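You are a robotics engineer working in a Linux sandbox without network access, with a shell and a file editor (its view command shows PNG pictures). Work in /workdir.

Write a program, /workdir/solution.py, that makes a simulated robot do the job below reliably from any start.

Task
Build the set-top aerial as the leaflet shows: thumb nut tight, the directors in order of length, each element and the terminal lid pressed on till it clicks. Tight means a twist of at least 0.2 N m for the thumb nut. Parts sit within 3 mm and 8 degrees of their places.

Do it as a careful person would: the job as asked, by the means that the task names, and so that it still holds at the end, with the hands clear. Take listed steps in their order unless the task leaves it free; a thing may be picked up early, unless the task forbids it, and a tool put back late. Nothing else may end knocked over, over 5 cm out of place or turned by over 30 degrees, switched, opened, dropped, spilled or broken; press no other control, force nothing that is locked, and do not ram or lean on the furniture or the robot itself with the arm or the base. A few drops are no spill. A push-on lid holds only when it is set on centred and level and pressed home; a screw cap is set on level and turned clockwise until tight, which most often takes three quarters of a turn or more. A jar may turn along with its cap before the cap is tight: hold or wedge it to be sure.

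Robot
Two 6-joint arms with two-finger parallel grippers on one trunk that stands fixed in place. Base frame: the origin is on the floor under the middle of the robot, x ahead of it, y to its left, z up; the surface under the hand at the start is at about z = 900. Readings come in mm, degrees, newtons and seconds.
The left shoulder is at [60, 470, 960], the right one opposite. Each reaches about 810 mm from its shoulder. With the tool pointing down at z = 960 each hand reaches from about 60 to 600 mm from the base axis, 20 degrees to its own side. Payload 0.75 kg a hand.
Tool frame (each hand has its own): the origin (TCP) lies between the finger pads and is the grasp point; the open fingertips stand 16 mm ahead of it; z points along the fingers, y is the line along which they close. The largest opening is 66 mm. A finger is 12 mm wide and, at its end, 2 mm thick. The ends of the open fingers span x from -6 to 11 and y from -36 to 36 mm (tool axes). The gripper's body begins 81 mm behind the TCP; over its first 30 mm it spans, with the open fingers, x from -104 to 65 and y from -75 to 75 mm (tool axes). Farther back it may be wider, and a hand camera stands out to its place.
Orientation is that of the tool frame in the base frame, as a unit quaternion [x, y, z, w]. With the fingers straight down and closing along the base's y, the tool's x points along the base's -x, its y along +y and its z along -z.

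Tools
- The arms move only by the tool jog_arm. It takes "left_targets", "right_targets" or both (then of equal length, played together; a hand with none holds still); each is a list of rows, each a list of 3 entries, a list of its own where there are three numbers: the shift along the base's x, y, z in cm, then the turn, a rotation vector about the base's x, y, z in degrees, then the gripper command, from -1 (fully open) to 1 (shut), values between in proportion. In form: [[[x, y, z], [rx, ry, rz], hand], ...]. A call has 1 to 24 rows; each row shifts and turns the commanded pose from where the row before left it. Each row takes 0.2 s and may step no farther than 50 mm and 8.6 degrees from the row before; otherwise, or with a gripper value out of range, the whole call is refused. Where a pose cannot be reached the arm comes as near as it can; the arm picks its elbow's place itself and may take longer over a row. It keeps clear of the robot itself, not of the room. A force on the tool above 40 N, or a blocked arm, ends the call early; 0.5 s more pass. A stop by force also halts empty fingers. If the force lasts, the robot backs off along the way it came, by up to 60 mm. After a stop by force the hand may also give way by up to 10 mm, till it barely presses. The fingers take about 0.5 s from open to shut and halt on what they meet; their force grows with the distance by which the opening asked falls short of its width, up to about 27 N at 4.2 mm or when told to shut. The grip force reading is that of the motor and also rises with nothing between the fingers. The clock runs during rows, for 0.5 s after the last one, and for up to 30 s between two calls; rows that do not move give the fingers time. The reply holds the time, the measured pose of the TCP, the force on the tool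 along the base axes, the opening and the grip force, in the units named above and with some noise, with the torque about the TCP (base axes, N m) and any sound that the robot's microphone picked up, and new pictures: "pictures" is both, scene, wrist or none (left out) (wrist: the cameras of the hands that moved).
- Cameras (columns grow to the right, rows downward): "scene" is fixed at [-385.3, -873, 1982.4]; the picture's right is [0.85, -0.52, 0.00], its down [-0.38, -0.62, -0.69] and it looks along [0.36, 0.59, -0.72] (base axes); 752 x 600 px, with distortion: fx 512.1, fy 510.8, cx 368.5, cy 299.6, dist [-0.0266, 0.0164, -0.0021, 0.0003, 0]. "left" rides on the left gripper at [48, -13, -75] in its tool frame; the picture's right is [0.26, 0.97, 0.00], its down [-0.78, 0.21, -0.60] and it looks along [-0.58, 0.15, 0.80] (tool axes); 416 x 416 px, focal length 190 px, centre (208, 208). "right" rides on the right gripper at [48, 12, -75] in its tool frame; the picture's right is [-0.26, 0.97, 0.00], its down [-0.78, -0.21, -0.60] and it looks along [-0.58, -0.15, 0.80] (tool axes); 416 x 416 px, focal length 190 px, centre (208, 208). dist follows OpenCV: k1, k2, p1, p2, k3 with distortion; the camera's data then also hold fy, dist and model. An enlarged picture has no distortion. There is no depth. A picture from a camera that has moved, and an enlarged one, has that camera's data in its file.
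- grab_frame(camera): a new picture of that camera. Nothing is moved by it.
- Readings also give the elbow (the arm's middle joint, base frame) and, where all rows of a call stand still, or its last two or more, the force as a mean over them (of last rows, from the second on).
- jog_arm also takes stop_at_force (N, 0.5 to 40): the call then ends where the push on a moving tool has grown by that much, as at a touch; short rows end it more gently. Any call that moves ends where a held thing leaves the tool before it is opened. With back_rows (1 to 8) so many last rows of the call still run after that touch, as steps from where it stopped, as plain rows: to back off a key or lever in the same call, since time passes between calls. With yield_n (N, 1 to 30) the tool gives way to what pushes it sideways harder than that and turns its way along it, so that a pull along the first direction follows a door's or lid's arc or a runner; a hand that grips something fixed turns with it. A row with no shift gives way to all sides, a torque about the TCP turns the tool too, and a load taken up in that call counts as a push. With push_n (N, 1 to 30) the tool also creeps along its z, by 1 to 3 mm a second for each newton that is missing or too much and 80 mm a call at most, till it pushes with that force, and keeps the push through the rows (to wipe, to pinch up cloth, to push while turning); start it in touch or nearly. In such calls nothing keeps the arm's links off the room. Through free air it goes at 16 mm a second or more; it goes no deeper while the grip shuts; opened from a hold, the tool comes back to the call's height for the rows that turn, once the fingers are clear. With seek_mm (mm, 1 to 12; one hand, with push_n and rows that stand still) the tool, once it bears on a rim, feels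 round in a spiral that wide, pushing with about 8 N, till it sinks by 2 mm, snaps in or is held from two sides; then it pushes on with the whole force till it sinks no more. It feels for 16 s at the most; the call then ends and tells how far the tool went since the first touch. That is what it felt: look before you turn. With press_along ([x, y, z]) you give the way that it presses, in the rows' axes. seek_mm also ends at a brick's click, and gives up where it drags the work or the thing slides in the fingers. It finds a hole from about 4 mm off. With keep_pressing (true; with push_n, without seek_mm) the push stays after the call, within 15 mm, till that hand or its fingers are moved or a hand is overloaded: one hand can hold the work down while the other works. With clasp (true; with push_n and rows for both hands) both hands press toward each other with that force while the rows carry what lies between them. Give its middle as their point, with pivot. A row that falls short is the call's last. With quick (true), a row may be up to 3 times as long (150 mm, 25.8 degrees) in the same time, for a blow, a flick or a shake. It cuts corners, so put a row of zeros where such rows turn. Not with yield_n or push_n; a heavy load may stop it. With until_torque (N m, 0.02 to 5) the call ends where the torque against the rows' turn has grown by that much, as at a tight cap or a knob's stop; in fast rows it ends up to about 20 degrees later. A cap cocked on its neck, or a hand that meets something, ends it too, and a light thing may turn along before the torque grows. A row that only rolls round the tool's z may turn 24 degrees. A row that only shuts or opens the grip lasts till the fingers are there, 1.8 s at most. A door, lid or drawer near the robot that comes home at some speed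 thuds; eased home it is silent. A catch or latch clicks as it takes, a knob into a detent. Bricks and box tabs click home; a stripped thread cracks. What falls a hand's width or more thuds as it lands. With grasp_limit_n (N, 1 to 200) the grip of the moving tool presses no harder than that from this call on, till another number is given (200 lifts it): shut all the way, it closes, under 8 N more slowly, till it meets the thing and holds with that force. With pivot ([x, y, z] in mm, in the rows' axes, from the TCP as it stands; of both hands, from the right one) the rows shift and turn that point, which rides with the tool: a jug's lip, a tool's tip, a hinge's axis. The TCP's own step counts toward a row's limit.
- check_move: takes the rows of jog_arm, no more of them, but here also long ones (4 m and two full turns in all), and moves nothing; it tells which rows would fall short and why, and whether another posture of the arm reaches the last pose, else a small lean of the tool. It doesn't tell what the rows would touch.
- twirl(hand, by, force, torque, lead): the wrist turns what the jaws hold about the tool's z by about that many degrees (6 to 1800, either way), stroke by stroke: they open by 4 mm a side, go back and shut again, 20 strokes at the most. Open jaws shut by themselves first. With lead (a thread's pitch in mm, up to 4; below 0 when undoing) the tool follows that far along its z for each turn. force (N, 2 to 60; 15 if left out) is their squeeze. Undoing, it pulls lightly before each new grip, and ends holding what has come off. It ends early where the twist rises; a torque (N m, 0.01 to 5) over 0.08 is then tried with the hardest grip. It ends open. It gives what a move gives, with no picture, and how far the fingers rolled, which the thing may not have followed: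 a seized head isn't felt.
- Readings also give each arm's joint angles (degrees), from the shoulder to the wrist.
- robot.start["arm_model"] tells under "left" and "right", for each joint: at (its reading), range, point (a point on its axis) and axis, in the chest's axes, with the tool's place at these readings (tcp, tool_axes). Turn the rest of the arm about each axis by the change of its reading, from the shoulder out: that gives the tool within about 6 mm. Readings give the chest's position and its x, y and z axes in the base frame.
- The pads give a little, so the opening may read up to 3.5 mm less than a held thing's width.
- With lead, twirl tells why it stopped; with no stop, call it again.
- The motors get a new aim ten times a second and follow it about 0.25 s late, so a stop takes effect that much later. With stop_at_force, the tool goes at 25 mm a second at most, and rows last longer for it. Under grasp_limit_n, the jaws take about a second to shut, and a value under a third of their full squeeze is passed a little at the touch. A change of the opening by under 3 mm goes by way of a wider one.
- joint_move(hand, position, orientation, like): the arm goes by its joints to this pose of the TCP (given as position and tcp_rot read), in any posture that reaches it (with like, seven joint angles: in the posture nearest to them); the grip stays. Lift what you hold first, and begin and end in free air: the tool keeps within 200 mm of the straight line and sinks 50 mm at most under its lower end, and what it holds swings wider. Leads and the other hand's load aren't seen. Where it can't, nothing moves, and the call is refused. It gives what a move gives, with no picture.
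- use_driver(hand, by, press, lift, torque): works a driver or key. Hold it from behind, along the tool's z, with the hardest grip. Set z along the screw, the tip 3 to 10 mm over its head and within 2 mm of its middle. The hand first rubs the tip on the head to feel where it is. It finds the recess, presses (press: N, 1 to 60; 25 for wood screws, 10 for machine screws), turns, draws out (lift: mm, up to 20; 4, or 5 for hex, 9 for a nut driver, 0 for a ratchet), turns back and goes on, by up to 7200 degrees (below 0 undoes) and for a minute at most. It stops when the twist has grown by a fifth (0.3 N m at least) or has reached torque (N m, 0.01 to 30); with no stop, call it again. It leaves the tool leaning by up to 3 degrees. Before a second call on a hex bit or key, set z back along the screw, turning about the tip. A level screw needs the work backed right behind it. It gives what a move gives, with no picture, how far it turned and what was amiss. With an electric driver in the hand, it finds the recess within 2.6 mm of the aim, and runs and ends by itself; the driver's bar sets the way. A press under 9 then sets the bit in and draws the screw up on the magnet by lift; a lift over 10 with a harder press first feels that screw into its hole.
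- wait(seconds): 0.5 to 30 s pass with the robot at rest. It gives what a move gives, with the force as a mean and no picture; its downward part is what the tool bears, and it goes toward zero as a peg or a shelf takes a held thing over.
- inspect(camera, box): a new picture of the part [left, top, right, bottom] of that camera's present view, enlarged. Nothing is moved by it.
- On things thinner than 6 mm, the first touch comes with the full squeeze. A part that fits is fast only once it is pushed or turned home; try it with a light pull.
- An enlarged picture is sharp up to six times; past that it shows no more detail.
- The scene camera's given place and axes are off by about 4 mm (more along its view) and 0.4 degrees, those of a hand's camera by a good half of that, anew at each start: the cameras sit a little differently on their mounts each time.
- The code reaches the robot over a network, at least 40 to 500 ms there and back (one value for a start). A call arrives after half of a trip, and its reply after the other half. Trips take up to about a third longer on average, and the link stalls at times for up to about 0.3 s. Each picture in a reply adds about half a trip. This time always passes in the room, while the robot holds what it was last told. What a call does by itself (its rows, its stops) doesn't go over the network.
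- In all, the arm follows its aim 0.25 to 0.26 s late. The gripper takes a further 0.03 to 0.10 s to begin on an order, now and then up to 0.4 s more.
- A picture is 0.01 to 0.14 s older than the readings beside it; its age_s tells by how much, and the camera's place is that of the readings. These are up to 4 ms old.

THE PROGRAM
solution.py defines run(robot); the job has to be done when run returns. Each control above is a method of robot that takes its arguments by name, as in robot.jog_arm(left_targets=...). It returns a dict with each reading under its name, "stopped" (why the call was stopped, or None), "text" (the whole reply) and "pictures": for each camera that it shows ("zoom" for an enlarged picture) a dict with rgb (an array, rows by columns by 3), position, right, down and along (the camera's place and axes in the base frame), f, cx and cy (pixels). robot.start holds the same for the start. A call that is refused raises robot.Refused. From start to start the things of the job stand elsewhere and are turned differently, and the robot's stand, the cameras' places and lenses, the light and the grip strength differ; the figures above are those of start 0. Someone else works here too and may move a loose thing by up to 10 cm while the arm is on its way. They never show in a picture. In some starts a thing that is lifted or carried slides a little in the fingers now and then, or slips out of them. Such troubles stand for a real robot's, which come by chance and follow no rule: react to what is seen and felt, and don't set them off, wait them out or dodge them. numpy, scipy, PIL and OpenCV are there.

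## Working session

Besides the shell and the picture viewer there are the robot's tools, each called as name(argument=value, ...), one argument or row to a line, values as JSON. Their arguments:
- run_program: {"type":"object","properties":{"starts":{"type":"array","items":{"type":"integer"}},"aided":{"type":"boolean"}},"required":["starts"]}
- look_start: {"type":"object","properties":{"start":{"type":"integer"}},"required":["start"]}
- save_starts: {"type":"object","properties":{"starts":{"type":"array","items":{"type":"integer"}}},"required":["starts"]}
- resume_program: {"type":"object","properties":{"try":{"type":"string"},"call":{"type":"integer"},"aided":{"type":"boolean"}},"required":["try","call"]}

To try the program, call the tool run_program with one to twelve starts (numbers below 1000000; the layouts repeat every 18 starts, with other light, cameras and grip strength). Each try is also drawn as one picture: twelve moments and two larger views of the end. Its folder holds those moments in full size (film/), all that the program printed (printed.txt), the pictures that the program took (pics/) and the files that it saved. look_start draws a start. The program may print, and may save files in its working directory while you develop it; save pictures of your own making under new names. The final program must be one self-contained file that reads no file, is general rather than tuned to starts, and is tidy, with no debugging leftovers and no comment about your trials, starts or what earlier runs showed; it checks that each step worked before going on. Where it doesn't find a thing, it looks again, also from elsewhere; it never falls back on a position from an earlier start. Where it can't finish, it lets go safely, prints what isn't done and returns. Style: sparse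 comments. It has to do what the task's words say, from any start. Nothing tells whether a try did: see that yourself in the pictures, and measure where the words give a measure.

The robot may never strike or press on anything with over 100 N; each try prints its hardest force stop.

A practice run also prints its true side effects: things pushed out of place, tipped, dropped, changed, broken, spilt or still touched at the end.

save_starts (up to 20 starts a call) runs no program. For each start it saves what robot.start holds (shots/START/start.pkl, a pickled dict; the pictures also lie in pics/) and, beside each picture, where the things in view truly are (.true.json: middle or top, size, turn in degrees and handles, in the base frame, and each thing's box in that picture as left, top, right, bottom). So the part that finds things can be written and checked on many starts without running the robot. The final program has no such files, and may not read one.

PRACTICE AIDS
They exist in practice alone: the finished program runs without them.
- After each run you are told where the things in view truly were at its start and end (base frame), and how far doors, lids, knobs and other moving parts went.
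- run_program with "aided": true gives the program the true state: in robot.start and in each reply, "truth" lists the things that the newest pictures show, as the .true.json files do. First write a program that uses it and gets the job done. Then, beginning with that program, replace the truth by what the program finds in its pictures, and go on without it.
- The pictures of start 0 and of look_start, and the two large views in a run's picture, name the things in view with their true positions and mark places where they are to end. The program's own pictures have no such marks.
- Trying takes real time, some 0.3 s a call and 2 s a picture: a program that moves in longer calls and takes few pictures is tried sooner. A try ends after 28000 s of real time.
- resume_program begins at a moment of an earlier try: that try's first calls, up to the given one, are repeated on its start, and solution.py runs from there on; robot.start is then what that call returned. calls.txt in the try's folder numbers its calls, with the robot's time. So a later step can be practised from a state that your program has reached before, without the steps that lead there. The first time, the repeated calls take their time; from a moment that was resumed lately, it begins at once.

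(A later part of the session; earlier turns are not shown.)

```bash
cd /workdir; cat src/l_handle.py src/m_site.py
```

```text
# ---------------------------------------------------------------- handling parts

RISES = {"foot": 0, "mast": 46, "boom": 46, "nut": 27}  # how far a part is lifted straight up from where it sits


def rise_of(body):
    return RISES.get(body.name, 24)


class Handler(Workplace):
    """Picks parts up, passes them from hand to hand and puts them down."""

    def reach_costs(self, body, places, obstacles, usable=True):
        """By arm, place and grasp: the cost of taking the part from that place, or of leaving it there."""
        grasps = Grasps(body.name, body.shape)
        usable = np.broadcast_to(usable, grasps.firm.shape)
        costs = np.full((2, len(places), len(usable)), np.inf)
        costs[:, :, usable] = [access(arm, places[:, None] @ grasps.tools[usable], grasps.widths[usable], obstacles,
                                      rise_of(body)) for arm in self.arms]
        return costs

    def pick_costs(self, body, obstacles):
        return self.reach_costs(body, body.pose[None], obstacles)[:, 0]

    def lying_on(self, body):
        """The other bodies that the part would catch on when lifted."""
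        lifted = inv(pose(np.outer(np.arange(4, 40, 3), EZ)) @ body.pose)
        return [other for other in self.others(body, *self.fitted) if other.name in MARKS
                and norm(other.middle - body.middle) < norm(other.shape.high) + norm(body.shape.high)
                and body.shape.distance(apply(lifted @ other.pose, other.shape.cloud)).min() < 0.5]

    def approach(self, arm, body, grasp, width):
        arm.opening = min(width + SLACK, FULL_OPENING)
        self.move(arm, body.pose @ grasp @ shift(z=-35))
        return self.zoom(arm, apply(body.pose @ grasp, FINGERTIP), np.clip(body.shape.high.max(), 35, 70))

    def close_on(self, arm, body, grasp, width):
        arm.settle(body.pose @ grasp @ shift(z=-20), 2.5)
        arm.settle(body.pose @ grasp, step=6)
        error = offset(inv(body.pose @ grasp) @ arm.tool, np.eye(4)) * (1, 0, 1, 0, 1, 0)
        arm.set_opening(0)
        if abs(arm.width + 0.7 - width) > 3:
            arm.set_opening(max(width, arm.width) + SLACK)
            arm.back_off()
            raise Trouble(f"the fingers missed the {body.name}")
        arm.take(body, inv(grasp @ nudged(np.eye(4), error)))

    def grip(self, arm, body, grasp, width):
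        """Takes hold of a loose part, after a last look that it is still there."""
        view, guess = self.approach(arm, body, grasp, width), body.at(body.local)
        views = [view, *(trace.view for trace in body.traces)]
        fit([guess], views, self.others(body), (4, 2, 1.5), leeway=(4, 4, 4, 1.5, 1.5, 3))
        if support([trace for trace in guess.traces if trace.view is view]) < 0.4 * body.support:
            raise Trouble(f"the {body.name} is not where it was")
        body.local, body.traces = guess.local, []
        self.close_on(arm, body, grasp, width)

    def feel(self, body, views):
        """Finds how a held part sits: it may have slid or swung, but it stays midway between the fingers."""
        def change(local, since):
            return offset(local @ inv(since) @ pivot, pivot)

        def doubt(local):
            askew = norm(change(local, arm.taken) * (0, 1, 0, 0.3, 0, 0.3))
            moved = norm(change(local, body.local) * (1.5, 1.5, 1.5, 1, 1, 1))
            return 0.02 * min(max(askew - 2, 0), 6) + min(moved / 90, 0.25) / len(views) ** 2

        arm, pivot, tries = body.holder, pose(FINGERTIP - 5 * EZ), []
        centred = nudged(pivot, change(body.local, arm.taken) * (1, 0, 1, 0.5, 1, 0.5)) @ inv(pivot) @ arm.taken
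        down = unit(-arm.tool[2, :3] * (1, 0, 1) + 0.3 * EZ)
        for turns, slides in [((0, 6, -6, 14, -14), (0 * EZ, 9 * down)), ((0, 10, -10), (10 * EX, -10 * EX, -9 * down)),
                              (np.r_[-84:-20:12, 24:90:12], (3 * down,))][:2 + (len(views) > 1)]:
            starts = [pose(slide) @ pivot @ spin(1, turn) @ inv(pivot) @ centred for turn in turns for slide in slides]
            tries.append(refit(body, starts, views, self.others(body), (5, 0.7, 5, 1, 3 * len(views), 1), doubt))
            tries[-1].score = tries[-1].support - doubt(tries[-1].local)
            if best(tries).support > 1.2 * SURE:
                break
        body.adopt(best(tries))
        self.calibration.learn(body)

    def meeting(self, body, wanted):
        """A pose in the air for the giving hand, and the grasp with which the other hand takes the part there."""
        grasps, giver, obstacles = Grasps(body.name, body.shape), body.holder, self.obstacles()
        taker = self.other(giver)
        room = gaps(grasps.balls, grasps.bulk(inv(body.local), giver.width)).min(1)
        wanted = np.where(room > -3, wanted + np.exp(-room / 8), np.inf)
        options = np.argsort(wanted)[:min(40, np.isfinite(wanted).sum())]
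        x, y, z, yaw, tilt, roll = CHANCE.uniform((280, -160, 1010, 0, 0, 0), (480, 160, 1200, 360, 100, 360), (9000, 6)).T
        tools = pose(np.c_[x, y, z]) @ fingers_down(yaw, tilt) @ spin(2, roll)
        tools = tools[(giver.margin(tools) > 3) & (self.room.inset((tools @ body.local)[:, :3, 3]) > 70)]
        takes = (tools @ body.local)[:, None] @ grasps.tools[options]
        cost = (strain(giver, tools) + strain(giver, tools @ shift(z=-35)) + tools[:, 2, 3] / 200)[:, None]
        cost = (cost + strain(taker, takes) + strain(taker, takes @ shift(z=-35))) / 2 + wanted[options]
        for i, j in zip(*np.unravel_index(np.argsort(cost, None)[:min(1500, np.isfinite(cost).sum())], cost.shape)):
            way, hand = takes[i, j] @ pose(np.outer((0, 35), -EZ)), hand_balls(grasps.widths[options[j]] + SLACK)
            giving = arm_balls(giver, giver.ik(tools[i]), hand_balls(giver.width))
            if (obstacles.spare(giver, tools[i][None], cargo_of(giver))[0] > 15
                    and obstacles.spare(taker, way, hand).min() > 15
                    and gaps(arm_balls(taker, taker.ik(way), hand), giving).min() > 2):
                return tools[i], options[j]
        raise NoWay(f"the hands cannot pass the {body.name}")

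    def hand_over(self, body, wanted):
        grasps, giver = Grasps(body.name, body.shape), body.holder
        taker, (tool, index) = self.other(giver), self.meeting(body, wanted)
        self.move(giver, tool)
        own = self.zoom(giver, heart(body), 80)
        self.feel(body, [own, self.look(heart(body), 90, [own], 30, [body])])
        view = self.approach(taker, body, grasps.tools[index], grasps.widths[index])
        self.feel(body, [view, self.zoom(giver, heart(body), 60)])
        self.close_on(taker, body, grasps.tools[index], grasps.widths[index])
        giver.let_go()
        giver.back_off()
        return index

    def pick_up(self, body, onward):
        grasps = Grasps(body.name, body.shape)
        total = self.pick_costs(body, self.obstacles(body)) + onward
        if not np.isfinite(total.min()):
            raise NoGrasp(f"no grasp serves for the {body.name}")
        side, index = np.unravel_index(total.argmin(), total.shape)
        arm = self.arms[side]
        self.grip(arm, body, grasps.tools[index], grasps.widths[index])
        arm.follow(arm.line(shift(z=rise_of(body) + 4) @ arm.tool, 8))
        return index

    def fetch(self, body, places):
        """Takes a fresh grasp of a part, one with a finite cost at the places, and returns its index."""
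        grasps = Grasps(body.name, body.shape)
        onward = grasps.relayed(places)
        wanted = onward + grasps.costs + self.whims(onward.shape)
        index = None if body.holder else self.pick_up(body, wanted)
        while True:
            side = self.arms.index(body.holder)
            if index is not None and places[side, index] <= onward[side, index]:
                return index
            index = self.hand_over(body, wanted[1 - side])

    def whims(self, shape):
        """After setbacks, chance has a say in the choices, so that a failed way is not just repeated."""
        return CHANCE.uniform(0, 0.5 * self.setbacks + 1e-6, shape)

    def carry(self, body, places):
        """Brings a held part over the handiest of the places, and returns that place's index."""
        arm = body.holder
        cost = access(arm, places @ inv(body.local), arm.width, self.obstacles(), rise_of(body), tolerance=4)
        if not np.isfinite(cost.min()):
            raise NoWay(f"the {body.name} sits badly in the fingers")
        self.move(arm, shift(z=rise_of(body)) @ places[cost.argmin()] @ inv(body.local))
        return cost.argmin()

    def elbow_room(self, body, spots):
        """How far a part at each spot would stay from where the others have to be gripped."""
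        hearts = [np.r_[heart(other), 0] for other in self.others(body) if other.name not in BOARDS]
        return gaps(placed(spots, body.shape.balls), np.array(hearts)).min(1, initial=55)

    def free_spots(self, body, ghosts=(), count=60):
        """Poses in which the part stands clear on the table or on a board's plate."""
        shape, here = body.shape, np.r_[body.pose[:2, 3], heading(body.pose[:3, 0])]
        x, y, yaw = np.r_[CHANCE.uniform((250, -700, 0), (600, 700, 360), (int(80 * norm(shape.high)), 3)),
                          here + CHANCE.normal(size=(3000, 3)) ** (3, 1, 3) * (20, 200, 4)].T
        spots = pose(np.c_[x, y, 0 * x + TABLE - shape.low[2]]) @ spin(2, yaw)
        boards = [self.bodies[name] for name in BOARDS]
        for board in boards:
            inside = np.abs(apply(inv(board.pose), spots[:, :3, 3])[:, :2]) < board.shape.high[:2] - 25
            spots[inside.all(1), 2, 3] += FLOORS[1] * (body.name != "boom")
        spots = spots[np.min([norm(spots[:, :2, 3] - arm.shoulder[:2]) for arm in self.arms], 0) < 600]
        inset = self.room.inset(apply(spots, shape.corners))
        spots = spots[(inset.min(1) > 15) & (self.room.inset(spots[:, :3, 3]) > 40)]
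        parts, everything = self.obstacles(body, *boards, extra=ghosts), self.obstacles(body)
        for balls in (shape.balls[::19], shape.balls[::5], shape.balls):
            spots = spots[parts.clearance(placed(spots, balls), floor=0).min(1, initial=FAR) > 14]
            spots = spots[everything.clearance(placed(shift(z=10) @ spots, balls)).min(1, initial=FAR) > 7.5]
        return spots[np.argsort(CHANCE.uniform(0, 11, len(spots)) - self.elbow_room(body, spots))[:count]]

    def put_down(self, body, spots):
        arm = body.holder
        spot = spots[self.carry(body, spots)]
        self.feel(body, [self.zoom(arm, apply(arm.tool, FINGERTIP), 80)])
        arm.settle(shift(z=10) @ spot @ inv(body.local), 1.5)
        arm.follow(arm.line(shift(z=-1.5) @ spot @ inv(body.local), 3), free=False)
        arm.let_go()
        arm.back_off()

    def move_aside(self, body, ghosts, onward):
        """Stands a part on a free spot, clear of the ghosts, from which it can go on at the onward costs."""
        grasps, obstacles = Grasps(body.name, body.shape), self.obstacles(body, extra=ghosts)
        spots = self.free_spots(body, ghosts)
        if not len(spots):
            raise NoWay(f"no free spot for the {body.name}")
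        there = self.reach_costs(body, spots, obstacles, grasps.firm | (body.name == "boom") & (grasps.tools[:, 2, 2] < -0.6))
        there += (np.minimum((there + (grasps.costs + onward)[:, None]).min((0, 2)), 12) + (20 / self.elbow_room(body, spots)) ** 2 * 6
                  + 3 * np.exp(-self.room.inset(spots[:, :3, 3]) / 50) + norm(spots[:, :3, 3] - body.middle) / 800)[:, None]
        index = self.fetch(body, there.min(1))
        cost = there[self.arms.index(body.holder), :, index]
        self.put_down(body, spots[cost <= cost.min() + 0.5])

    def empty_hands(self, keep):
        """Sets down what the hands hold: upright if the grasp allows it, else as it hangs."""
        for arm in self.arms:
            if arm.held and not any(arm.held is thing for thing in keep):
                body, obstacles = arm.held, self.obstacles()
                spots = self.free_spots(body, count=200)
                if not np.isfinite(access(arm, spots @ inv(body.local), arm.width, obstacles, rise_of(body))).any():
                    hanging = fingers_down() @ pose(R=body.local[:3, :3])
                    bulk = np.r_[body.shape.corners, apply(inv(body.local), FINGERTIP + 3 * EZ)[None]]
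                    spots = shift(z=body.shape.low[2] - apply(hanging, bulk)[:, 2].min()) @ spots @ hanging
                    spots = spots[obstacles.clearance(placed(spots, body.shape.balls)).min(1) > -2]
                self.put_down(body, spots)

    def withdraw(self):
        """Draws the hands back from whatever they are close to."""
        for arm in self.arms:
            if self.obstacles(beside=self.other(arm)).clearance(balls_of(arm)).min() > 10:
                continue
            if arm.held and arm.held.name != "foot":
                arm.follow(arm.line(shift(z=rise_of(arm.held)) @ arm.tool, 6))
            else:
                arm.let_go()
                arm.back_off()
            if self.room.clutter(balls_of(arm)[:, :3]).min() < 20:
                arm.follow(arm.line(shift(z=40) @ arm.tool, 10))

    def persist(self, step, *arguments, tries=8):
        """Does a step, starting over after each setback, and after every other one with empty hands."""
        for setbacks in range(tries):
            for body in self.bodies.values():
                body.traces = []
            try:
                self.setbacks = setbacks
                if setbacks:
                    self.withdraw()
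                self.empty_hands(arguments if setbacks % 2 else ())
                return step(*arguments)
            except (Trouble, ValueError, IndexError) as trouble:
                if setbacks == tries - 1:
                    raise Trouble(trouble) from trouble
                print(f"Trying again: {trouble}.")


# ---------------------------------------------------------------- a place to build

def aside_cost(body):
    """The cost of standing a part elsewhere first."""
    return {"boom": 10, "reflector": 12}.get(body.name, 2.5)


def screwing_pose(arm, nut, turn=0.0):
    """The hand straight over the nut, with the fingertips low on its head."""
    place = nut[..., :3, 3] + 22.5 * EZ
    return pose(place) @ fingers_down(heading(place - arm.shoulder) + turn)


def sliding_way(start, site, timing=1.0, count=25):
    way, share = offset(site, start)[..., None, :], np.linspace(0, 1, count)
    turn = heading(start[:3, 0]) + ((way[..., 5] + 90) % 180 - 90) * share ** timing
    return pose(np.r_[start[:2, 3], TABLE] + way[..., :3] * np.outer(share, (1, 1, 0))) @ spin(2, turn)


def swept(body, way):
    """Whether the foot, or the hand that slides it, would come near a body on this way."""
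    local = apply(inv(way), apply(body.pose, thinned(body.shape.cloud, 20)))[..., :2]
    return norm(np.maximum(np.abs(local) - (98, 30), 0)).min((-1, -2)) < (70 if body.name == "mast" else 43)


class SitePlanner(Handler):
    """Slides the foot to where the arms reach every seat, and clears what would be in the way there."""

    def ghosts(self, site, before=None, way=()):
        """The aerial as it will stand when a given part's turn has come, and the foot on its way."""
        poses = itertools.takewhile(lambda item: item[0] != before, layout(site).items())
        return [self.bodies[name].at(where) for name, where in [*poses, *(("foot", where) for where in way[::3])]]

    def seat_costs(self, body, seat, obstacles, turned=True):
        """By arm and grasp: the cost of seating a part, which a leaning hand does less well."""
        grasps, seats = Grasps(body.name, body.shape), alike(body.name, seat)[:None if turned else 1]
        return self.reach_costs(body, seats, obstacles, grasps.firm).min(1) + 2.5 * (1 + grasps.tools[:, 2, 2])

    def onward_costs(self, body, site):
        obstacles = Obstacles(self.room, self.ghosts(site, body.name))
        return Grasps(body.name, body.shape).relayed(self.seat_costs(body, layout(site)[body.name], obstacles))

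    def among(self, *bodies):
        return Obstacles(self.room, [*map(self.bodies.get, BOARDS), *bodies])

    def site_strain(self, sites):
        """The cost of sliding the foot to each site, of turning the nut there, and of working near the table's edge."""
        foot, poses = self.bodies["foot"], layout(sites)
        way = sliding_way(foot.pose, sites, count=2)
        cost = 2 * np.min([strain(arm, shift(z=40) @ screwing_pose(arm, poses["nut"])) for arm in self.arms], 0)
        cost += np.sqrt(norm(offset(way[:, -1], way[:, 0]))) / 8
        cost += np.maximum(5 - self.room.inset(apply(sites, foot.shape.corners)).min(1), 0) / 10
        return cost + sum(np.clip(1 - self.room.inset(poses[name][:, :3, 3]) / 80, 0, 2) for name in SEATS)

    def site_costs(self, sites, holding):
        """A rough measure of the work and the risk of building at each site, given the costs of holding the parts."""
        cost, poses, way = self.site_strain(sites), layout(sites), sliding_way(self.bodies["foot"].pose, sites, count=5)
        for name in SEATS:
            body = self.bodies[name]
            grasps = Grasps(name, body.shape)
            tools = alike(name, poses[name])[:, ::1 + 3 * (name == "nut"), None] @ grasps.tools[grasps.firm]
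            seating = np.stack([strain(arm, shift(z=rise_of(body)) @ tools).min(1) for arm in self.arms], 1)
            cost += (seating + np.minimum(holding[name] + grasps.costs, 9)[:, grasps.firm]).min((1, 2))
            beside = norm(np.maximum(np.abs(apply(inv(poses["boom"]), heart(body))[:, :2]) - (215, 0), 0))
            shaded = np.clip((130 - beside) / 60, 0, 1) * (name not in ("mast", "boom"))
            cost += aside_cost(body) * np.maximum(swept(body, way), shaded)
        return cost

    def rough_sites(self):
        """Poses of the foot to build at, the likeliest first, each with a way to slide it there."""
        foot, fixed = self.bodies["foot"], self.among()
        rim = foot.shape.balls[foot.shape.balls[:, 2] < 9][::2]
        x, y, yaw = CHANCE.uniform((260, -500, 0), (570, 420, 360), (40000, 3)).T
        sites = np.r_[alike("foot", foot.pose), pose(np.c_[x, y, 0 * x + TABLE]) @ spin(2, yaw)]
        nuts = sites @ layout(np.eye(4))["nut"]
        sites = sites[np.max([arm.margin(screwing_pose(arm, nuts)) for arm in self.arms], 0) > 0]
        for balls in (rim[::16], rim[::4], rim):
            sites = sites[self.room.inset(apply(sites, balls[:, :3])).min(1) > -30]
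            sites = sites[fixed.clearance(placed(sites, balls), floor=0).min(1) > 6]
        holding = {name: Grasps(name, self.bodies[name].shape).relayed(self.pick_costs(self.bodies[name], fixed))
                   for name in SEATS}
        cost = np.concatenate([[], *(self.site_costs(sites[i:i + 200], holding) for i in range(0, len(sites), 200))])
        across_boom = swept(self.bodies["boom"], sliding_way(foot.pose, sites, count=5))
        while np.isfinite(cost).any():
            site = sites[cost.argmin()]
            cost[cost.argmin()] = np.inf
            if min(self.room.clutter(apply(ghost.pose, ghost.shape.corners)).min() for ghost in self.ghosts(site)[1:]) < 25:
                continue
            for timing in (1, 0.4, 2.5):
                way = sliding_way(foot.pose, site, timing)
                clearance = fixed.clearance(placed(way, rim), floor=0).min(1)
                if clearance.min() > min(3, clearance[0] - 2):
                    yield site, way
                    awkward = swept(self.bodies["boom"], way)
                    cost[norm(offset(sites, site) * (1, 1, 0, 0, 0, 2)) < 35 - 25 * (awkward & ~across_boom)] = np.inf
                    cost += 1.5 * awkward * across_boom
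                    break

    def burdens(self, body, site, way):
        """The cost of getting a part to its seat from where it lies, and the cost if it is moved aside first."""
        boom, onward = self.bodies["boom"], self.onward_costs(body, site) + Grasps(body.name, body.shape).costs
        now, later = ((self.pick_costs(body, self.among(*ghosts)) + onward).min()
                      for ghosts in ([], self.ghosts(site, body.name)))
        if swept(body, way) or body in self.lying_on(boom):
            later = np.inf
        if body is boom and later > now + aside_cost(body) and len(self.free_spots(body, self.ghosts(site, "boom", way))) < 4:
            return later, np.inf
        return later, min(now, onward.min() + 9) + aside_cost(body)

    def choose_site(self):
        """The foot's pose to build at, the way to slide it there, and the parts to move aside first."""
        parts, options = [self.bodies[name] for name in (*MARKS, "boom")], []
        for site, way in itertools.islice(self.rough_sites(), 40):
            burdens = np.array([self.burdens(body, site, way) for body in parts])
            cost = burdens.min(1).sum() + self.site_strain(site[None])[0] + 0.3 * len(options) + 4 * self.whims(())
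            if np.isfinite(cost):
                options.append((cost, site, way, list(itertools.compress(parts, burdens.argmin(1)))))
            if len(options) == 7:
                break
        if not options:
            raise Trouble("there is no place to build the aerial")
        return min(options, key=lambda option: option[0])[1:]

    def blockers(self, body, onward):
        """The loose parts that have to go before this one can be picked up."""
        covering = [other for other in self.lying_on(body) if body not in self.lying_on(other)]
        loose = sorted((other for other in self.others(body, *self.fitted, *covering) if other.name in MARKS),
                       key=lambda other: norm(apply(other.pose, other.shape.cloud) - heart(body)).min())
        costs = [(self.pick_costs(body, self.obstacles(body, *covering, *loose[:count])) + onward).min()
                 + 2 * sum(map(aside_cost, loose[:count])) for count in range(3)]
        return covering + loose[:np.argmin(costs)]

    def uncover(self, body, site, way=(), waiting=()):
        """Finds a part and takes away what lies on it or crowds it."""
        self.locate(body)
        if not body.holder:
            for other in self.blockers(body, self.onward_costs(body, site)):
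                if other not in waiting:
                    self.clear(other, site, way, [*waiting, body])
                    self.locate(body)

    def clear(self, body, site, way=(), waiting=()):
        """Moves a part aside; a boom that has to move too keeps room to go lengthwise."""
        self.uncover(body, site, way, waiting)
        boom, ghosts = self.bodies["boom"], self.ghosts(site, body.name, way)
        if body is not boom and len(way) and swept(boom, way):
            ghosts += [boom.at(boom.pose @ shift(x)) for x in (-300, 300)]
        self.move_aside(body, ghosts, self.onward_costs(body, site))

    def slide(self, way):
        """Drags the foot by its socket as far along the way as one grasp allows, and returns the rest of the way."""
        foot = self.bodies["foot"]
        grasps = Grasps("foot", foot.shape)
        way = way @ spin(2, 180 * (angle(way[0, :3, 0], foot.pose[:3, 0]) > 90))
        costs = self.reach_costs(foot, way, self.obstacles(foot))
        stretch = np.isfinite(np.cumsum(costs, 1))
        merit = stretch.sum(1) - np.where(stretch, costs, 0).max(1) - self.whims(costs[:, 0].shape)
        side, index = np.unravel_index(merit.argmax(), merit.shape)
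        arm, count = self.arms[side], stretch[side, :, index].sum()
        if count < 2:
            raise NoGrasp("no grasp serves for the foot")
        self.rest(self.other(arm))
        self.grip(arm, foot, grasps.tools[index], grasps.widths[index])
        tools = way[:count] @ inv(levelled(foot.pose, TABLE)) @ arm.tool
        arm.follow(arm.ik(tools), free=False)
        aim = tools[-1]
        for _ in range(4):
            lag = offset(tools[-1], arm.tool) * (1, 1, 0, 0, 0, 1)
            aim = nudged(aim, lag * min(0.9, 12 / norm(lag)))
            if norm(lag) > 4:
                arm.follow(arm.line(aim)[-1:], free=False)
        for _ in range(2):
            arm.push((0, 0, 0))
        arm.let_go()
        arm.back_off()
        return way[count - 1:]

    def set_foot(self):
        foot = self.bodies["foot"]
        site, way, in_the_way = self.choose_site()
        for body, where in [(body, heart(body)) for body in in_the_way]:
            if norm(heart(body) - where) < 15 or swept(body, way):
                self.persist(self.clear, body, site, way, tries=4)
        for slides in range(6):
            self.locate(foot)
            foot.local = foot.local @ spin(2, 180 * (angle(site[:3, 0], foot.pose[:3, 0]) > 90))
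            if norm(offset(foot.pose, site) * (1, 1, 0, 0, 0, 2)) < 8 + 4 * slides:
                return
            if len(way) < 2 or norm(offset(foot.pose, way[0])[:2]) > 15:
                way = sliding_way(foot.pose, site)
            way = self.slide(way)
        raise Trouble("the foot is not in its place")
```

```bash
cd /workdir; cat src/j_grasp.py src/k_look.py src/e_parts.py
```

```text
# ---------------------------------------------------------------- grasps

FINGERTIP = np.array([3.2, 0, 16])
HAND_OVER = 3.0  # the cost of passing a part to the other hand


def grasps_at(centre, closing, width, tilts, cost=0.0, firm=True, depth=5.0, approach=-EZ):
    """Tool poses that close on a point; a firm grasp is one with which the part can be seated."""
    for tilt, y in itertools.product(tilts, (closing, -closing)):
        z = rot(tilt * closing) @ approach
        yield pose(centre, np.c_[np.cross(y, z), y, z]) @ pose(depth * EZ - FINGERTIP), width, cost, firm


def rod_grasps(centre, width, rolls):
    for roll in rolls:
        turned = rot(roll * EY)
        yield from grasps_at(centre, turned @ EX, width, np.sign(centre[1]) * np.array([20, 0, -20, -35, -50]),
                             cost=abs(centre[1]) / 100, firm=False, approach=-turned @ EZ)


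def list_grasps(name):
    above, below = np.arange(-70, 71, 10), np.arange(90, 271, 15)
    if name == "foot":
        yield from grasps_at((0, 0, 33), EX, 37.9, above, depth=9)
        yield from grasps_at((0, 0, 33), EY, 31.8, above, depth=9)
    elif name == "mast":
        yield from grasps_at((0, 0, 95), EY, 23.8, above, depth=6.5)
        yield from grasps_at((0, 0, 92), EX, 39.7, above, 0.7)
        for closing, width in ((EX, 19.6), (EY, 13.6)):
            yield from grasps_at((0, 0, 68), closing, width, (-90, -75, 75, 90), 0.3)
            yield from grasps_at((0, 0, 25), closing, width, range(60, 301, 15), 0.5, firm=False)
    elif name == "boom":
        for x in (-80, -45, -12, 10, 45, 80):
            for roll in (0, 90, 180, 270):
                turned = rot(roll * EX)
                yield from grasps_at((x, 0, 7.5) + 2.5 * turned @ EZ, turned @ EY, 15, above[1::1 + (roll > 0)],
                                     abs(x + 5) / 40, firm=abs(x) < 20 and not roll, depth=6, approach=-turned @ EZ)
    elif name == "nut":
        for closing in ring(1, 12, 0, start=15)[:6]:
            yield from grasps_at((0, 0, 10), closing, 24.8, range(-45, 46, 15))
            yield from grasps_at((0, 0, 12), closing, 24.8, range(-30, 31, 15), 1.0, depth=2)
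            yield from grasps_at((0, 0, 9), closing, 24.8, range(90, 271, 30), firm=False, depth=3)
    elif name == "lid":
        for closing, width in ((EX, 33.8), (EY, 43.8)):
            yield from grasps_at((0, 0, 6.5), closing, width, above, depth=4)
            yield from grasps_at((0, 0, 3.5), closing, width, below, firm=False, depth=4)
    elif name == "reflector":
        yield from grasps_at((0, 0, 55), EX, 11.8, above, 0.3, depth=7)
        yield from grasps_at((0, 0, 38), EX, 11.8, above, depth=7)
        yield from grasps_at((0, 0, 49), EY, 17.6, (-105, -90, -75, -60, 60, 75, 90, 105), 0.5, depth=3)
        for y in (-80, -45, 45, 80):
            yield from rod_grasps((0, y, 63), 6, [0])
    elif name == "dipole":
        yield from grasps_at((0, 0, 14), EX, 32, above, depth=7)
        yield from grasps_at((0, 0, 12), EX, 32, below, firm=False)
        for y in (-85, -50, 50, 85):
            yield from rod_grasps((0, y, 8.2), 27, (0, 180))
            yield from rod_grasps((11, y, 8.2), 5, (60, 90, 120))
            yield from rod_grasps((-11, y, 8.2), 5, (-60, -90, -120))
    else:
        yield from grasps_at((0, 0, 8.5), EX, 18, above)
        yield from grasps_at((0, 0, 5), EX, 18, below, firm=False)
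        for y in (40, DIRECTORS[name] / 2 - 16):
            for side in (-1, 1):
                yield from rod_grasps((0, side * y, 7), 5, range(0, 360, 45))


@functools.cache
class Grasps:
    """The ways to hold a part, and which two of them leave room for each other."""

    def __init__(self, name, shape):
        usable = [grasp for grasp in list_grasps(name) if self.clears(shape, *grasp[:2])]
        self.tools, self.widths, self.costs, self.firm = map(np.array, zip(*usable))
        self.balls = np.array([self.bulk(tool, width) for tool, width in zip(self.tools, self.widths)])

    @staticmethod
    def clears(shape, tool, width):
        way = tool @ pose(np.outer((0, 10, 22, 35), -EZ))
        balls = np.r_[placed(tool[None], hand_balls(width + 4)), placed(way, hand_balls(width + SLACK))]
        return np.all(shape.distance(balls[..., :3]) > balls[..., 3])

    @staticmethod
    def bulk(tool, width):
        balls = hand_balls(width + SLACK / 2)
        return placed(tool, balls[(balls[:, 3] > 4) | (np.arange(len(balls)) % 2 == 0)] * (1, 1, 1, 1.2) + (0, 0, 0, 2))

    def apart_from(self, balls):
        return gaps(self.balls, balls).min(1) > 0

    def apart(self):
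        return np.array([self.apart_from(balls) for balls in self.balls])

    def relayed(self, costs):
        """Costs by arm and grasp, where the part may change hands up to twice on the way."""
        for _ in range(2):
            costs = np.minimum(costs, HAND_OVER + np.where(self.apart, (costs + self.costs)[::-1, None], np.inf).min(-1))
        return costs


def strain(arm, tools):
    """The cost of working in these poses: it grows near the joints' limits and with the hand's tilt."""
    margin = arm.margin(tools)
    return np.where(margin > 0, 1.5 * np.exp(-np.abs(margin) / 8) + 0.7 * (1 + tools[..., 2, 2]), np.inf)


def access(arm, tools, widths, obstacles, rise, tolerance=0.8):
    """The cost of coming to these poses with open fingers and of rising from them, or the other way round."""
    cost, widths = strain(arm, tools) + strain(arm, shift(z=rise) @ tools), np.broadcast_to(widths, tools.shape[:-2])
    for width in np.unique(widths[np.isfinite(cost)]):
        chosen, spare = (widths == width) & np.isfinite(cost), np.full(cost.shape, FAR)
        for up, back in ((0, 0), (0, 14), (0, 35), (rise / 2, 0), (rise, 0)):
            live = chosen & (spare > -tolerance)
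            hand = hand_balls(min(width + SLACK * (up == 0), FULL_OPENING))
            spare[live] = np.minimum(spare[live], obstacles.spare(arm, shift(z=up) @ tools[live] @ shift(z=-back), hand))
        cost += np.where(spare > -tolerance, 2 * np.exp(-np.abs(spare) / 2) + 7 * np.maximum(-spare, 0), np.inf)
    return cost / 2


# ---------------------------------------------------------------- moving about and looking

SURVEY = [  # the left hand's x, y, z, yaw, pitch and roll; the right hand mirrors them
    (260, 150, 1135, 10, -10, 0), (330, 200, 1135, -60, 0, -12), (360, 330, 1150, -75, -12, -8),
    (370, 470, 1180, -65, 0, -12), (340, 600, 1190, -80, -15, 0), (260, 620, 1190, -10, -18, 0),
    (330, 480, 1180, 5, 0, 10), (290, 340, 1150, -5, -22, -8), (370, 540, 1190, 70, -8, 10),
    (370, 400, 1160, 80, -15, 5), (360, 260, 1140, 65, 0, 12)]
SURVEY_MIDDLE = [(320, 110, 1125, 75, 0, 20), (290, 30, 1125, 0, -15, 20)]
REST = (270, 370, 1190, -25, -18, 0)
SURE = 0.36  # the support above which a fit is believed


def mirrored(arm, x, y, z, yaw, pitch, roll):
    return shift(x, arm.side * y, z) @ fingers_down(arm.side * yaw, pitch, arm.side * roll)


def balls_of(arm):
    return arm_balls(arm, arm.q, cargo_of(arm))


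def heart(body):
    """The point of a part that is looked at."""
    return apply(body.pose, MARKS[body.name][1]) if body.name in MARKS else body.middle


def spots_on(body, point, radius):
    """A few points of a body, most of them near a given point."""
    cloud = apply(body.pose, body.shape.cloud)
    distances = norm(cloud - point)
    return cloud[np.argsort(distances)[(np.linspace(0, 0.9, 9) ** 2 * np.sum(distances < radius)).astype(int)]]


def hidden_share(eyes, spots, bodies):
    hidden = np.zeros((len(spots), len(eyes)), bool)
    for body in bodies:
        if apply(body.pose, body.shape.corners)[:, 2].max() > spots[:, 2].min():
            back = inv(body.pose)
            hidden |= [body.shape.hides(apply(back, eyes), spot) for spot in apply(back, spots)]
    return hidden.mean(0)


class Workplace(Rig):
    """The robot together with what it knows of the table."""

    def __init__(self, robot):
        super().__init__(robot)
        self.bodies = {name: Body(name, shape) for name, shape in part_shapes().items()}
        self.room, self.calibration, self.fitted, self.setbacks = None, None, [], 0

    def others(self, *bodies):
        return [body for body in self.bodies.values() if body.local is not None and body not in bodies]

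    def obstacles(self, *without, extra=(), beside=None):
        standing_about = [body for body in self.others(*without) if not body.holder]
        return Obstacles(self.room, [*standing_about, *extra], balls_of(beside) if beside else ())

    def travel(self, arm, goal):
        for _ in range(3):
            stations = Route(arm, goal, self.obstacles(beside=self.other(arm))).find()
            arm.follow([q for a, b in zip([arm.q, *stations], stations) for q in arm.arc(a, b)])
            if norm(offset(arm.tool, goal)[:3]) < 20:
                return
        raise Trouble(f"the {arm.name} arm is held up")

    def rest(self, arm):
        self.travel(arm, mirrored(arm, *REST))

    def move(self, arm, goal):
        """Takes the tool to a pose; the other arm makes room if it is in the way."""
        other = self.other(arm)
        if arm.margin(goal) < -8:
            raise Trouble(f"the {arm.name} arm does not reach")
        if not other.held and gaps(arm_balls(arm, arm.ik(goal), cargo_of(arm)), balls_of(other)).min() < 70:
            self.rest(other)
        try:
            self.travel(arm, goal)
        except NoWay:
            if other.held:
                raise
            self.rest(other)
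            self.travel(arm, goal)

    def photograph(self, arm):
        return View(arm, self.call("grab_frame", camera=arm.name)["pictures"][arm.name])

    def zoom(self, arm, point, radius):
        local = apply(inv(arm.tool @ arm.mount), point)
        half = np.clip(arm.f * radius * norm(local) / local[2] ** 2, 32, arm.centre.min() - 1)
        middle = np.clip(arm.centre + arm.f * local[:2] / local[2], half, 2 * arm.centre - half)
        box = np.r_[middle - half, middle + half].tolist()
        return View(arm, self.call("inspect", camera=arm.name, box=box)["pictures"]["zoom"])

    def viewpoint(self, arm, point, radius, earlier, elevation, subjects):
        """The cost of the arm's best pose to look at a point from, and that pose."""
        other, distance = self.other(arm), np.clip(120 + 1.6 * radius, 220, 420)
        yaw, dip, roll, away = CHANCE.uniform((0, 12, 0, 0.7 * distance), (360, 88, 360, 560), (7000, 4)).T
        cameras = pose(point) @ spin(2, yaw) @ spin(1, 90 + dip) @ spin(2, roll) @ pose(np.outer(away, -EZ))
        tools = cameras @ spin(0, -35) @ inv(arm.mount)
        if angle(apply(inv(arm.tool @ arm.mount @ spin(0, 35)), point) * (0.5, 1, 1), EZ) < 9:
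            tools[0] = arm.tool
        tools = tools[(arm.margin(tools) > 4) & (tools[:, 2, 3] > TABLE + 70)][:500]
        balls = arm_balls(arm, arm.ik(tools), hand_balls(FULL_OPENING))
        tools = tools[(self.obstacles().clearance(balls).min(1) > 28) & (gaps(balls, balls_of(other)).min(1) > 70)]
        if not len(tools):
            return np.inf, None
        eyes, hand = (tools @ arm.mount)[:, :3, 3], Body("hand", hand_shape(round(other.width)), other.tool)
        hidden = hidden_share(eyes, point + np.r_[ring(14, 5, 0), ring(5, 3, 12)], [*self.others(*subjects), hand])
        hidden += sum(hidden_share(eyes, spots_on(body, point, radius), [*self.others(body), hand]) ** 2 for body in subjects)
        cost = (3.5 * hidden + np.abs(norm(eyes - point) - distance) / 250 + strain(arm, tools) / 2
                + np.abs(90 - angle(eyes - point, EZ) - elevation) / 40
                + np.sqrt(norm((arm.ik(tools) - arm.q) * Route.LEVERS)) / 18
                + sum(5 * (1 - norm(np.cross(unit(eyes - point), unit(view.eye - point)))) ** 1.5 for view in earlier))
        return cost.min(), tools[cost.argmin()]

    def look(self, point, radius, earlier=(), elevation=55, subjects=(), arms=None):
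        """An enlarged view of a place from a free hand, from another side than the earlier views."""
        arms = arms or [arm for arm in self.arms if not arm.held]
        options = [(*self.viewpoint(arm, point, radius, earlier, elevation, subjects), arm) for arm in arms]
        _, tool, arm = min(options, key=lambda option: option[0])
        if tool is None:
            raise Trouble("no place to look from")
        if norm(offset(tool, arm.tool)) > 0.5:
            self.travel(arm, tool)
        return self.zoom(arm, point, radius)

    def sweep(self):
        """Takes both hands over the whole table, picturing it from many sides."""
        views = []
        stops = [(self.arms, stop) for stop in SURVEY]
        stops += [([arm], stop) for arm in self.arms for stop in (*SURVEY_MIDDLE, REST)]
        for arms, stop in stops:
            self.play({arm: arm.rows(arm.arc(arm.q, arm.ik(mirrored(arm, *stop)))) for arm in arms})
            views += [self.photograph(arm) for arm in arms if stop is not REST]
        return views

    def survey(self):
        """Calibrates the arms and finds the parts and the clutter."""
        views = self.sweep()
        self.calibration = Calibration(self.arms, views)
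        top, ground = TopView(views, 12), TopView(views, 2)
        foot, boom = self.bodies["foot"], self.bodies["boom"]
        foot.adopt(identify_flat(foot, top, views, []))
        for board in identify_boards(map(self.bodies.get, BOARDS), top, views, [foot]):
            self.bodies[board.name].adopt(board)
        boom.adopt(identify_flat(boom, top, views, self.others()))
        edge = ground.front_edge()
        votes = Votes(views, [PAINTS[paint] for paint, _, _ in MARKS.values()], WORK_LOW, WORK_HIGH, 6)
        votes.shares[ground.covered(edge, self.others(), 70)[ground.cells(votes.grid)]] = 0
        votes.shares[apply(inv(edge), votes.grid)[..., 0] < -12] = 0
        for name in ("foot", "boom", *MARKS):
            body = self.bodies[name]
            if name in MARKS:
                for guess in identify(body, votes.marks(name)[:12], views, self.others())[:1]:
                    body.adopt(guess)
            if body.support > SURE:
                votes.erase(body)
        grounded = [self.bodies[name] for name in ("foot", *BOARDS)]
        self.calibration.refine(grounded + [body for body in self.others(*grounded) if body.support > SURE], views, grounded)
        self.room = Room(ground, edge, self.others(), views)

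    def examine(self, body, earlier):
        """Looks closely at where a loose part is thought to be, and tells whether it is there."""
        radius, views = np.clip(norm(body.shape.high) + 12, 40, 240 if body.name in FLAT else 100), []
        for _ in range(2):
            views.append(self.look(body.middle, radius, views, subjects=[body]))
        earlier += views
        others, tries = self.others(body), [body]
        for guess in tries:
            guess = polished(guess, views, others)
            if min(guess.score, guess.support) > SURE + 0.1 * (len(earlier) > 2 or norm(guess.middle - body.middle) > 6):
                body.adopt(guess)
                self.calibration.learn(body)
                return True
            if len(tries) == 1 and body.name in MARKS:
                tries += self.candidates(body, earlier, heart(body), 60)[:1]
        return False

    def candidates(self, body, views, centre, radius):
        others = self.others(body)
        if body.name in FLAT:
            return [identify_flat(body, TopView(views, 12), views, others)]
        low, high = np.r_[centre[:2] - radius, TABLE + 3], np.r_[centre[:2] + radius, TABLE + 165]
        votes = Votes(views, [PAINTS[MARKS[body.name][0]]], low, high, 5)
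        for other in others:
            votes.erase(other)
        marks = votes.marks(body.name)
        return identify(body, marks[(self.room.clutter(marks) > 0) & (self.room.inset(marks) > -12)][:6], views, others)

    def locate(self, body):
        """Finds a loose part: where it was last, else near there, else anywhere on the table."""
        if body.holder:
            return
        views, places = [], [(self.room.edge[0, 3] + 130, y) for y in (-100, 150, -350, 400, -600, 600)]
        if body.local is not None:
            if self.examine(body, views):
                return
            places = [body.middle[:2]] * 2 + sorted(places, key=lambda place: norm(place - body.middle[:2]))
        for place in places:
            body.local, centre, views = None, np.r_[place, TABLE + 15], views[-12:]
            for count in range(4):
                views.append(self.look(centre, 190, views[len(views) - count:], 65))
            for guess in self.candidates(body, views, centre, 230)[:2]:
                body.adopt(guess)
                if guess.score > 0.35 and self.examine(body, views):
                    return
        body.local = None
        raise Trouble(f"the {body.name} is nowhere to be seen")


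# ---------------------------------------------------------------- the parts

STUD_HOLE = -50.0
DIRECTORS = {"red": 188, "orange": 179, "yellow": 170, "green": 161, "blue": 152, "purple": 143, "white": 134}
HOLES = dict(zip(["reflector", "dipole", *DIRECTORS], (-210, -148, -92, -8, 36, 80, 124, 168, 211)))
SEATS = {  # in the leaflet's order: what each part goes on, and where
    "mast": ("foot", shift(z=12)), "boom": ("mast", shift(-STUD_HOLE, 0, 94.7)), "nut": ("mast", shift(z=109.7)),
    **{name: ("boom", shift(HOLES[name], 0, 15)) for name in ("reflector", "dipole")}, "lid": ("dipole", shift(z=22)),
    **{name: ("boom", shift(HOLES[name], 0, 15)) for name in DIRECTORS}}


def layout(site):
    """Where every part ends if the foot stands at the site(s)."""
    poses = {"foot": site}
    for name, (host, seat) in SEATS.items():
        poses[name] = poses[host] @ seat
    return poses


def alike(name, where):
    """The poses in which a part looks and fits the same."""
    return where[..., None, :, :] @ spin(2, np.arange(0, 360, {"boom": 360, "nut": 30}.get(name, 180)))


def cheeks(paint, length=18, root=0.0, tip=-7.5):
    section = [(7.9, root), (11.9, root), (11.9, tip), (9.6, tip), (7.9, tip + 0.22 * (root - tip))]
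    return [(paint, np.array([(x * length / 2, s * y, z) for x in (-1, 1) for y, z in section]), 0) for s in (-1, 1)]


def element(paint, height, solids, rods, rims=()):
    saddle = [(paint, block(18, 23.8, (0, height)), 1), *cheeks(paint)]
    return Shape(saddle + solids, [(paint, (0, 0, -9), (0, 0, 1), 2.25), *rods], rims)


def part_shapes():
    plate = np.array([p + (i * 98.4, j * 30.4, 0) for i in (-1, 1) for j in (-1, 1) for p in ring(31, 16, 2, 11.8)
                      if min(p[0] * i, p[1] * j) > -0.1])
    bend = np.array([(11 * np.cos(t), 101.5 + 11 * np.sin(t), 8.2) for t in np.linspace(0, np.pi, 5)])
    loop = np.r_[bend, bend * (-1, -1, 1)]
    shapes = {
        "foot": Shape([("slate", plate, 0), ("black", block(37.9, 31.8, (11.8, 46)), 0)],
                      rims=[frame(25.5, 19.6, 46)], step=4),
        "mast": Shape([("tube", block(19.6, 13.6, (0, 89)), 0), ("black", block(39.7, 23.8, (88, 94.7)), 0),
                       *cheeks("black", 39.7, 94.7, 103)], [("metal", (0, 0, 94), (0, 0, 126), 3)]),
        "boom": Shape([("metal", block(449, 15, (0, 15)), 0), ("red", block((-231.7, -224.5), 15, (0, 15)), 0),
                       ("black", block((224.5, 231.7), 15, (0, 15)), 0)],
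                      rims=[frame(9, 9, 15, STUD_HOLE)] + [frame(7.8, 7.8, 15, x) for x in HOLES.values()], step=4),
        "nut": Shape([("brass", ring(12.85, 12, 5.3, 15), 0), ("brass", ring(7.5, 12, 0, 6), 0)],
                     rims=[ring(3.5, 12, 15)], step=2),
        "reflector": element("black", 14, [("black", block(11.8, 17.6, (2, 70)), 1)],
                             [("metal", (0, -130, z), (0, 130, z), 3) for z in (7.3, 35.5, 63)]),
        "dipole": element("white", 6, [("white", block(32, 42, (4.6, 22)), 0)],
                          [("metal", a, b, 2.5) for a, b in zip(loop, np.roll(loop, 1, 0))], [frame(27.5, 37.4, 22)]),
        "lid": Shape([("grey", block(33.8, 43.8, (0, 10)), 1.5), ("grey", block(27, 36.5, (-6, 1)), 0)]),
        "director board": Shape([("wood", block(250, 200, (0, 8)), 0), ("wood", block(244, 14, (8, 24)), 0)],
                                rims=[frame(6, 6, 24, 36 * i) for i in range(-3, 4)], step=4.5),
        "fittings board": Shape([("wood", block(200, 280, (0, 8)), 0), ("wood", block((0, 98), 14, (8, 24)), 0),
                                 ("wood", block((-83, -37), (55, 95), (8, 30)), 0)],
                                rims=[frame(21, 15, 30, -60) + 75 * EY], step=4.5),
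    }
    for paint, length in DIRECTORS.items():
        shapes[paint] = element(paint, 14, [], [("metal", (0, -length / 2, 7), (0, length / 2, 7), 2.5)])
    return shapes
```

```bash
cd /workdir; ls runs | tail -25; R=$(ls -d runs/029*138*); grep -n -A14 '^> *press red' $R/log.txt | cut -c1-200 | head -40; cat dev/lg; cat dev/rec.py
```

```text
026_start17
026_start4
026_start7
027_start12
028_start108
028_start109
028_start110
028_start111
028_start112
028_start113
028_start114
028_start116
028_start117
028_start125
029_start131
029_start132
029_start133
029_start136
029_start137
029_start138
029_start139
029_start140
029_start141
029_start142
029_start143
783:>  press red 10
784-#501 jog_  R [395.3 -158.3 1035.7] F[0.4 0.0 9.0] w17.0/20.2   
785-#502 jog_  R [395.0 -158.4 1035.6] F[1.3 -0.4 13.7] w17.0/20.0   
786-#503 jog_  R [394.8 -158.6 1035.7] F[1.5 2.4 14.3] w17.0/19.8   
787-#504 jog_  R [394.4 -158.8 1035.6] F[-1.4 -3.2 12.4] w17.0/20.1   
788-#505 jog_  R [394.1 -159.0 1035.2] F[-2.4 -4.9 13.9] w17.0/19.7   
789-#506 jog_  R [394.0 -158.9 1035.2] F[1.2 -1.9 18.3] w17.0/19.9   
790-#507 jog_  R [393.8 -158.6 1035.7] F[1.7 2.0 6.0] w17.0/19.6   
791-#508 jog_  R [393.8 -158.5 1035.9] F[0.2 -0.6 2.2] w17.0/19.8   
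792-<  press red 10 -> False (402.2 -164.4 1023.6 y88 t2.4) s0.45 [true d[-1.8 -6.5  0.6] y88 t2.0] 
793-#509 insp right    
794-#510 jog_  L [462.5 58.3 1052.4] F[-9.6 4.0 -0.8] w20.7/0.0   
795-#511 insp left    
796-#512 jog_  L [309.2 35.6 1106.9] F[3.3 -6.7 2.9] w20.7/0.1   
797-#513 jog_  L [270.2 21.0 1160.2] F[2.1 -6.5 1.2] w20.7/0.1   
--
822:>  press red 15
823-#526 jog_  R [398.1 -158.2 1040.4] F[-3.0 -2.9 4.6] w17.3/20.0   ['heard: snap']
824-#527 jog_  R [398.3 -158.1 1040.4] F[2.9 2.1 5.6] w16.7/20.1   
825-#528 jog_  R [398.3 -158.0 1040.4] F[3.2 2.7 5.5] w16.7/20.2   
826-<  press red 15 -> True (402.3 -164.7 1021.1 y88 t1.9) s0.56 [true d[-1.7 -5.8 -0.9] y89 t2.0] 
827-#529 jog_  R [398.3 -158.1 1040.3] F[2.1 1.0 2.4] w33.1/0.0   
828-#530 jog_  R [399.4 -160.3 1073.3] F[-6.7 -5.9 -3.9] w33.1/0.1   
829-<persist fit_part red ->   10s
830->persist mend
831-== fit_part_orange call 530 time 1132 real 2308 cpu 148
832->persist fit_part orange
833-> locate orange
834->  examine orange []
835-#531 jog_  L [382.1 430.1 1114.2] F[4.8 -2.4 3.0] w20.7/0.1   
836-#532 insp left    
#!/bin/sh
# lg run [from] [to] [all]
R=$(ls -d /workdir/runs/$1* | tail -1)
awk -v a=${2:-0} -v b=${3:-99999} -v all=${4:-0} '/^#/{n=substr($1,2)+0} n>=a&&n<=b{ if($0~/^#/){ if(all&&$2!~/grab|insp/ || $0~/heard|the /) print } else if($0!~/^< *rest|^> *(examine|carry|persist|line_up|lower|press |close_on|review)|^< *(carry|meeting|locate|persist|fetch|grip|move_aside|clear|set_foot|line_up)/) print n,$0}' $R/log.txt | sed 's/jog_ //; s/  */ /g; s/true //; s/<([0-9, ]*)>//g' | cut -c1-170
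import os,time,pickle,cv2,fcntl,ctypes,gc,numpy as np
LIBC=ctypes.CDLL('libc.so.6'); LOCKS=[open(f'/tmp/slot{i}','a') for i in range(2)]; T0=[0]
def release():
    if time.process_time()-T0[0]>1: gc.collect(); LIBC.malloc_trim(0)
    for f in LOCKS: fcntl.flock(f,fcntl.LOCK_UN)
def acquire():
    T0[0]=time.process_time()
        for f in LOCKS:
            try: return fcntl.flock(f,fcntl.LOCK_EX|fcntl.LOCK_NB)
            except OSError: pass
        LIBC.usleep(100000)
class Rec:
    def __init__(s,robot,n=0,last=None):
        s.r=robot; s.n=n; s.last=dict(last or {}); s.last.update(robot.start); s.log=open('log.txt','w'); os.makedirs('rec',exist_ok=True); s.t0=time.time()
        s.start=robot.start; s.Refused=robot.Refused; s.tag=''; s.calls=open('calls.pkl','wb')
    def P(s,*a): print(*a,file=s.log,flush=True)
    def __getattr__(s,name):
        def f(**k):
            t=time.time(); release()
            try: r=getattr(s.r,name)(**k)
            except s.Refused as e:
                s.P('REFUSED',name,e); raise
            s.n+=1; acquire()
            s.last.update({a:b for a,b in r.items() if a!='pictures' and 'times;' not in a})
            for cam,p in (r.get('pictures') or {}).items():
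                d={a:b for a,b in p.items() if a!='rgb'}; d['cam']=k.get('camera',cam); d['state']={a:b for a,b in s.last.items() if a not in('pictures','text','arm_model')}; d['tag']=s.tag
                cv2.imwrite(f'rec/{s.n:04d}_{d["cam"]}.png',p['rgb'][...,::-1]); pickle.dump(d,open(f'rec/{s.n:04d}_{d["cam"]}.pkl','wb')); p['call']=s.n
            pickle.dump((s.n,name,k,{'real':time.time()-t,**{a:b for a,b in r.items() if a!='pictures'}}),s.calls); s.calls.flush()
            extra=[l for l in r['text'].split('\n') if not l.startswith(('left_','right_','chest','time','left joints','right joints','stop','taken')) and 'times;' not in l]
            hs=[h for h in('left','right') if h+'_targets' in k or k.get('hand')==h]
            info=' '.join(f"{h[0].upper()} {r[h+'_position']} F{r[h+'_contact_force']} w{r[h+'_width']}/{r[h+'_gripper_force']}" for h in hs if h+'_position' in r).replace(', ',' ')
            opt={a:(np.round(b,2).tolist() if not isinstance(b,(str,bool)) else b) for a,b in k.items() if not a.endswith('targets') and a not in('box','camera','hand','pictures')}
            s.P(f'#{s.n}',name[:4],k.get('camera',''),info,opt or '',(r.get('stopped') or '')[:90],extra or '')
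            return r
        return f
```

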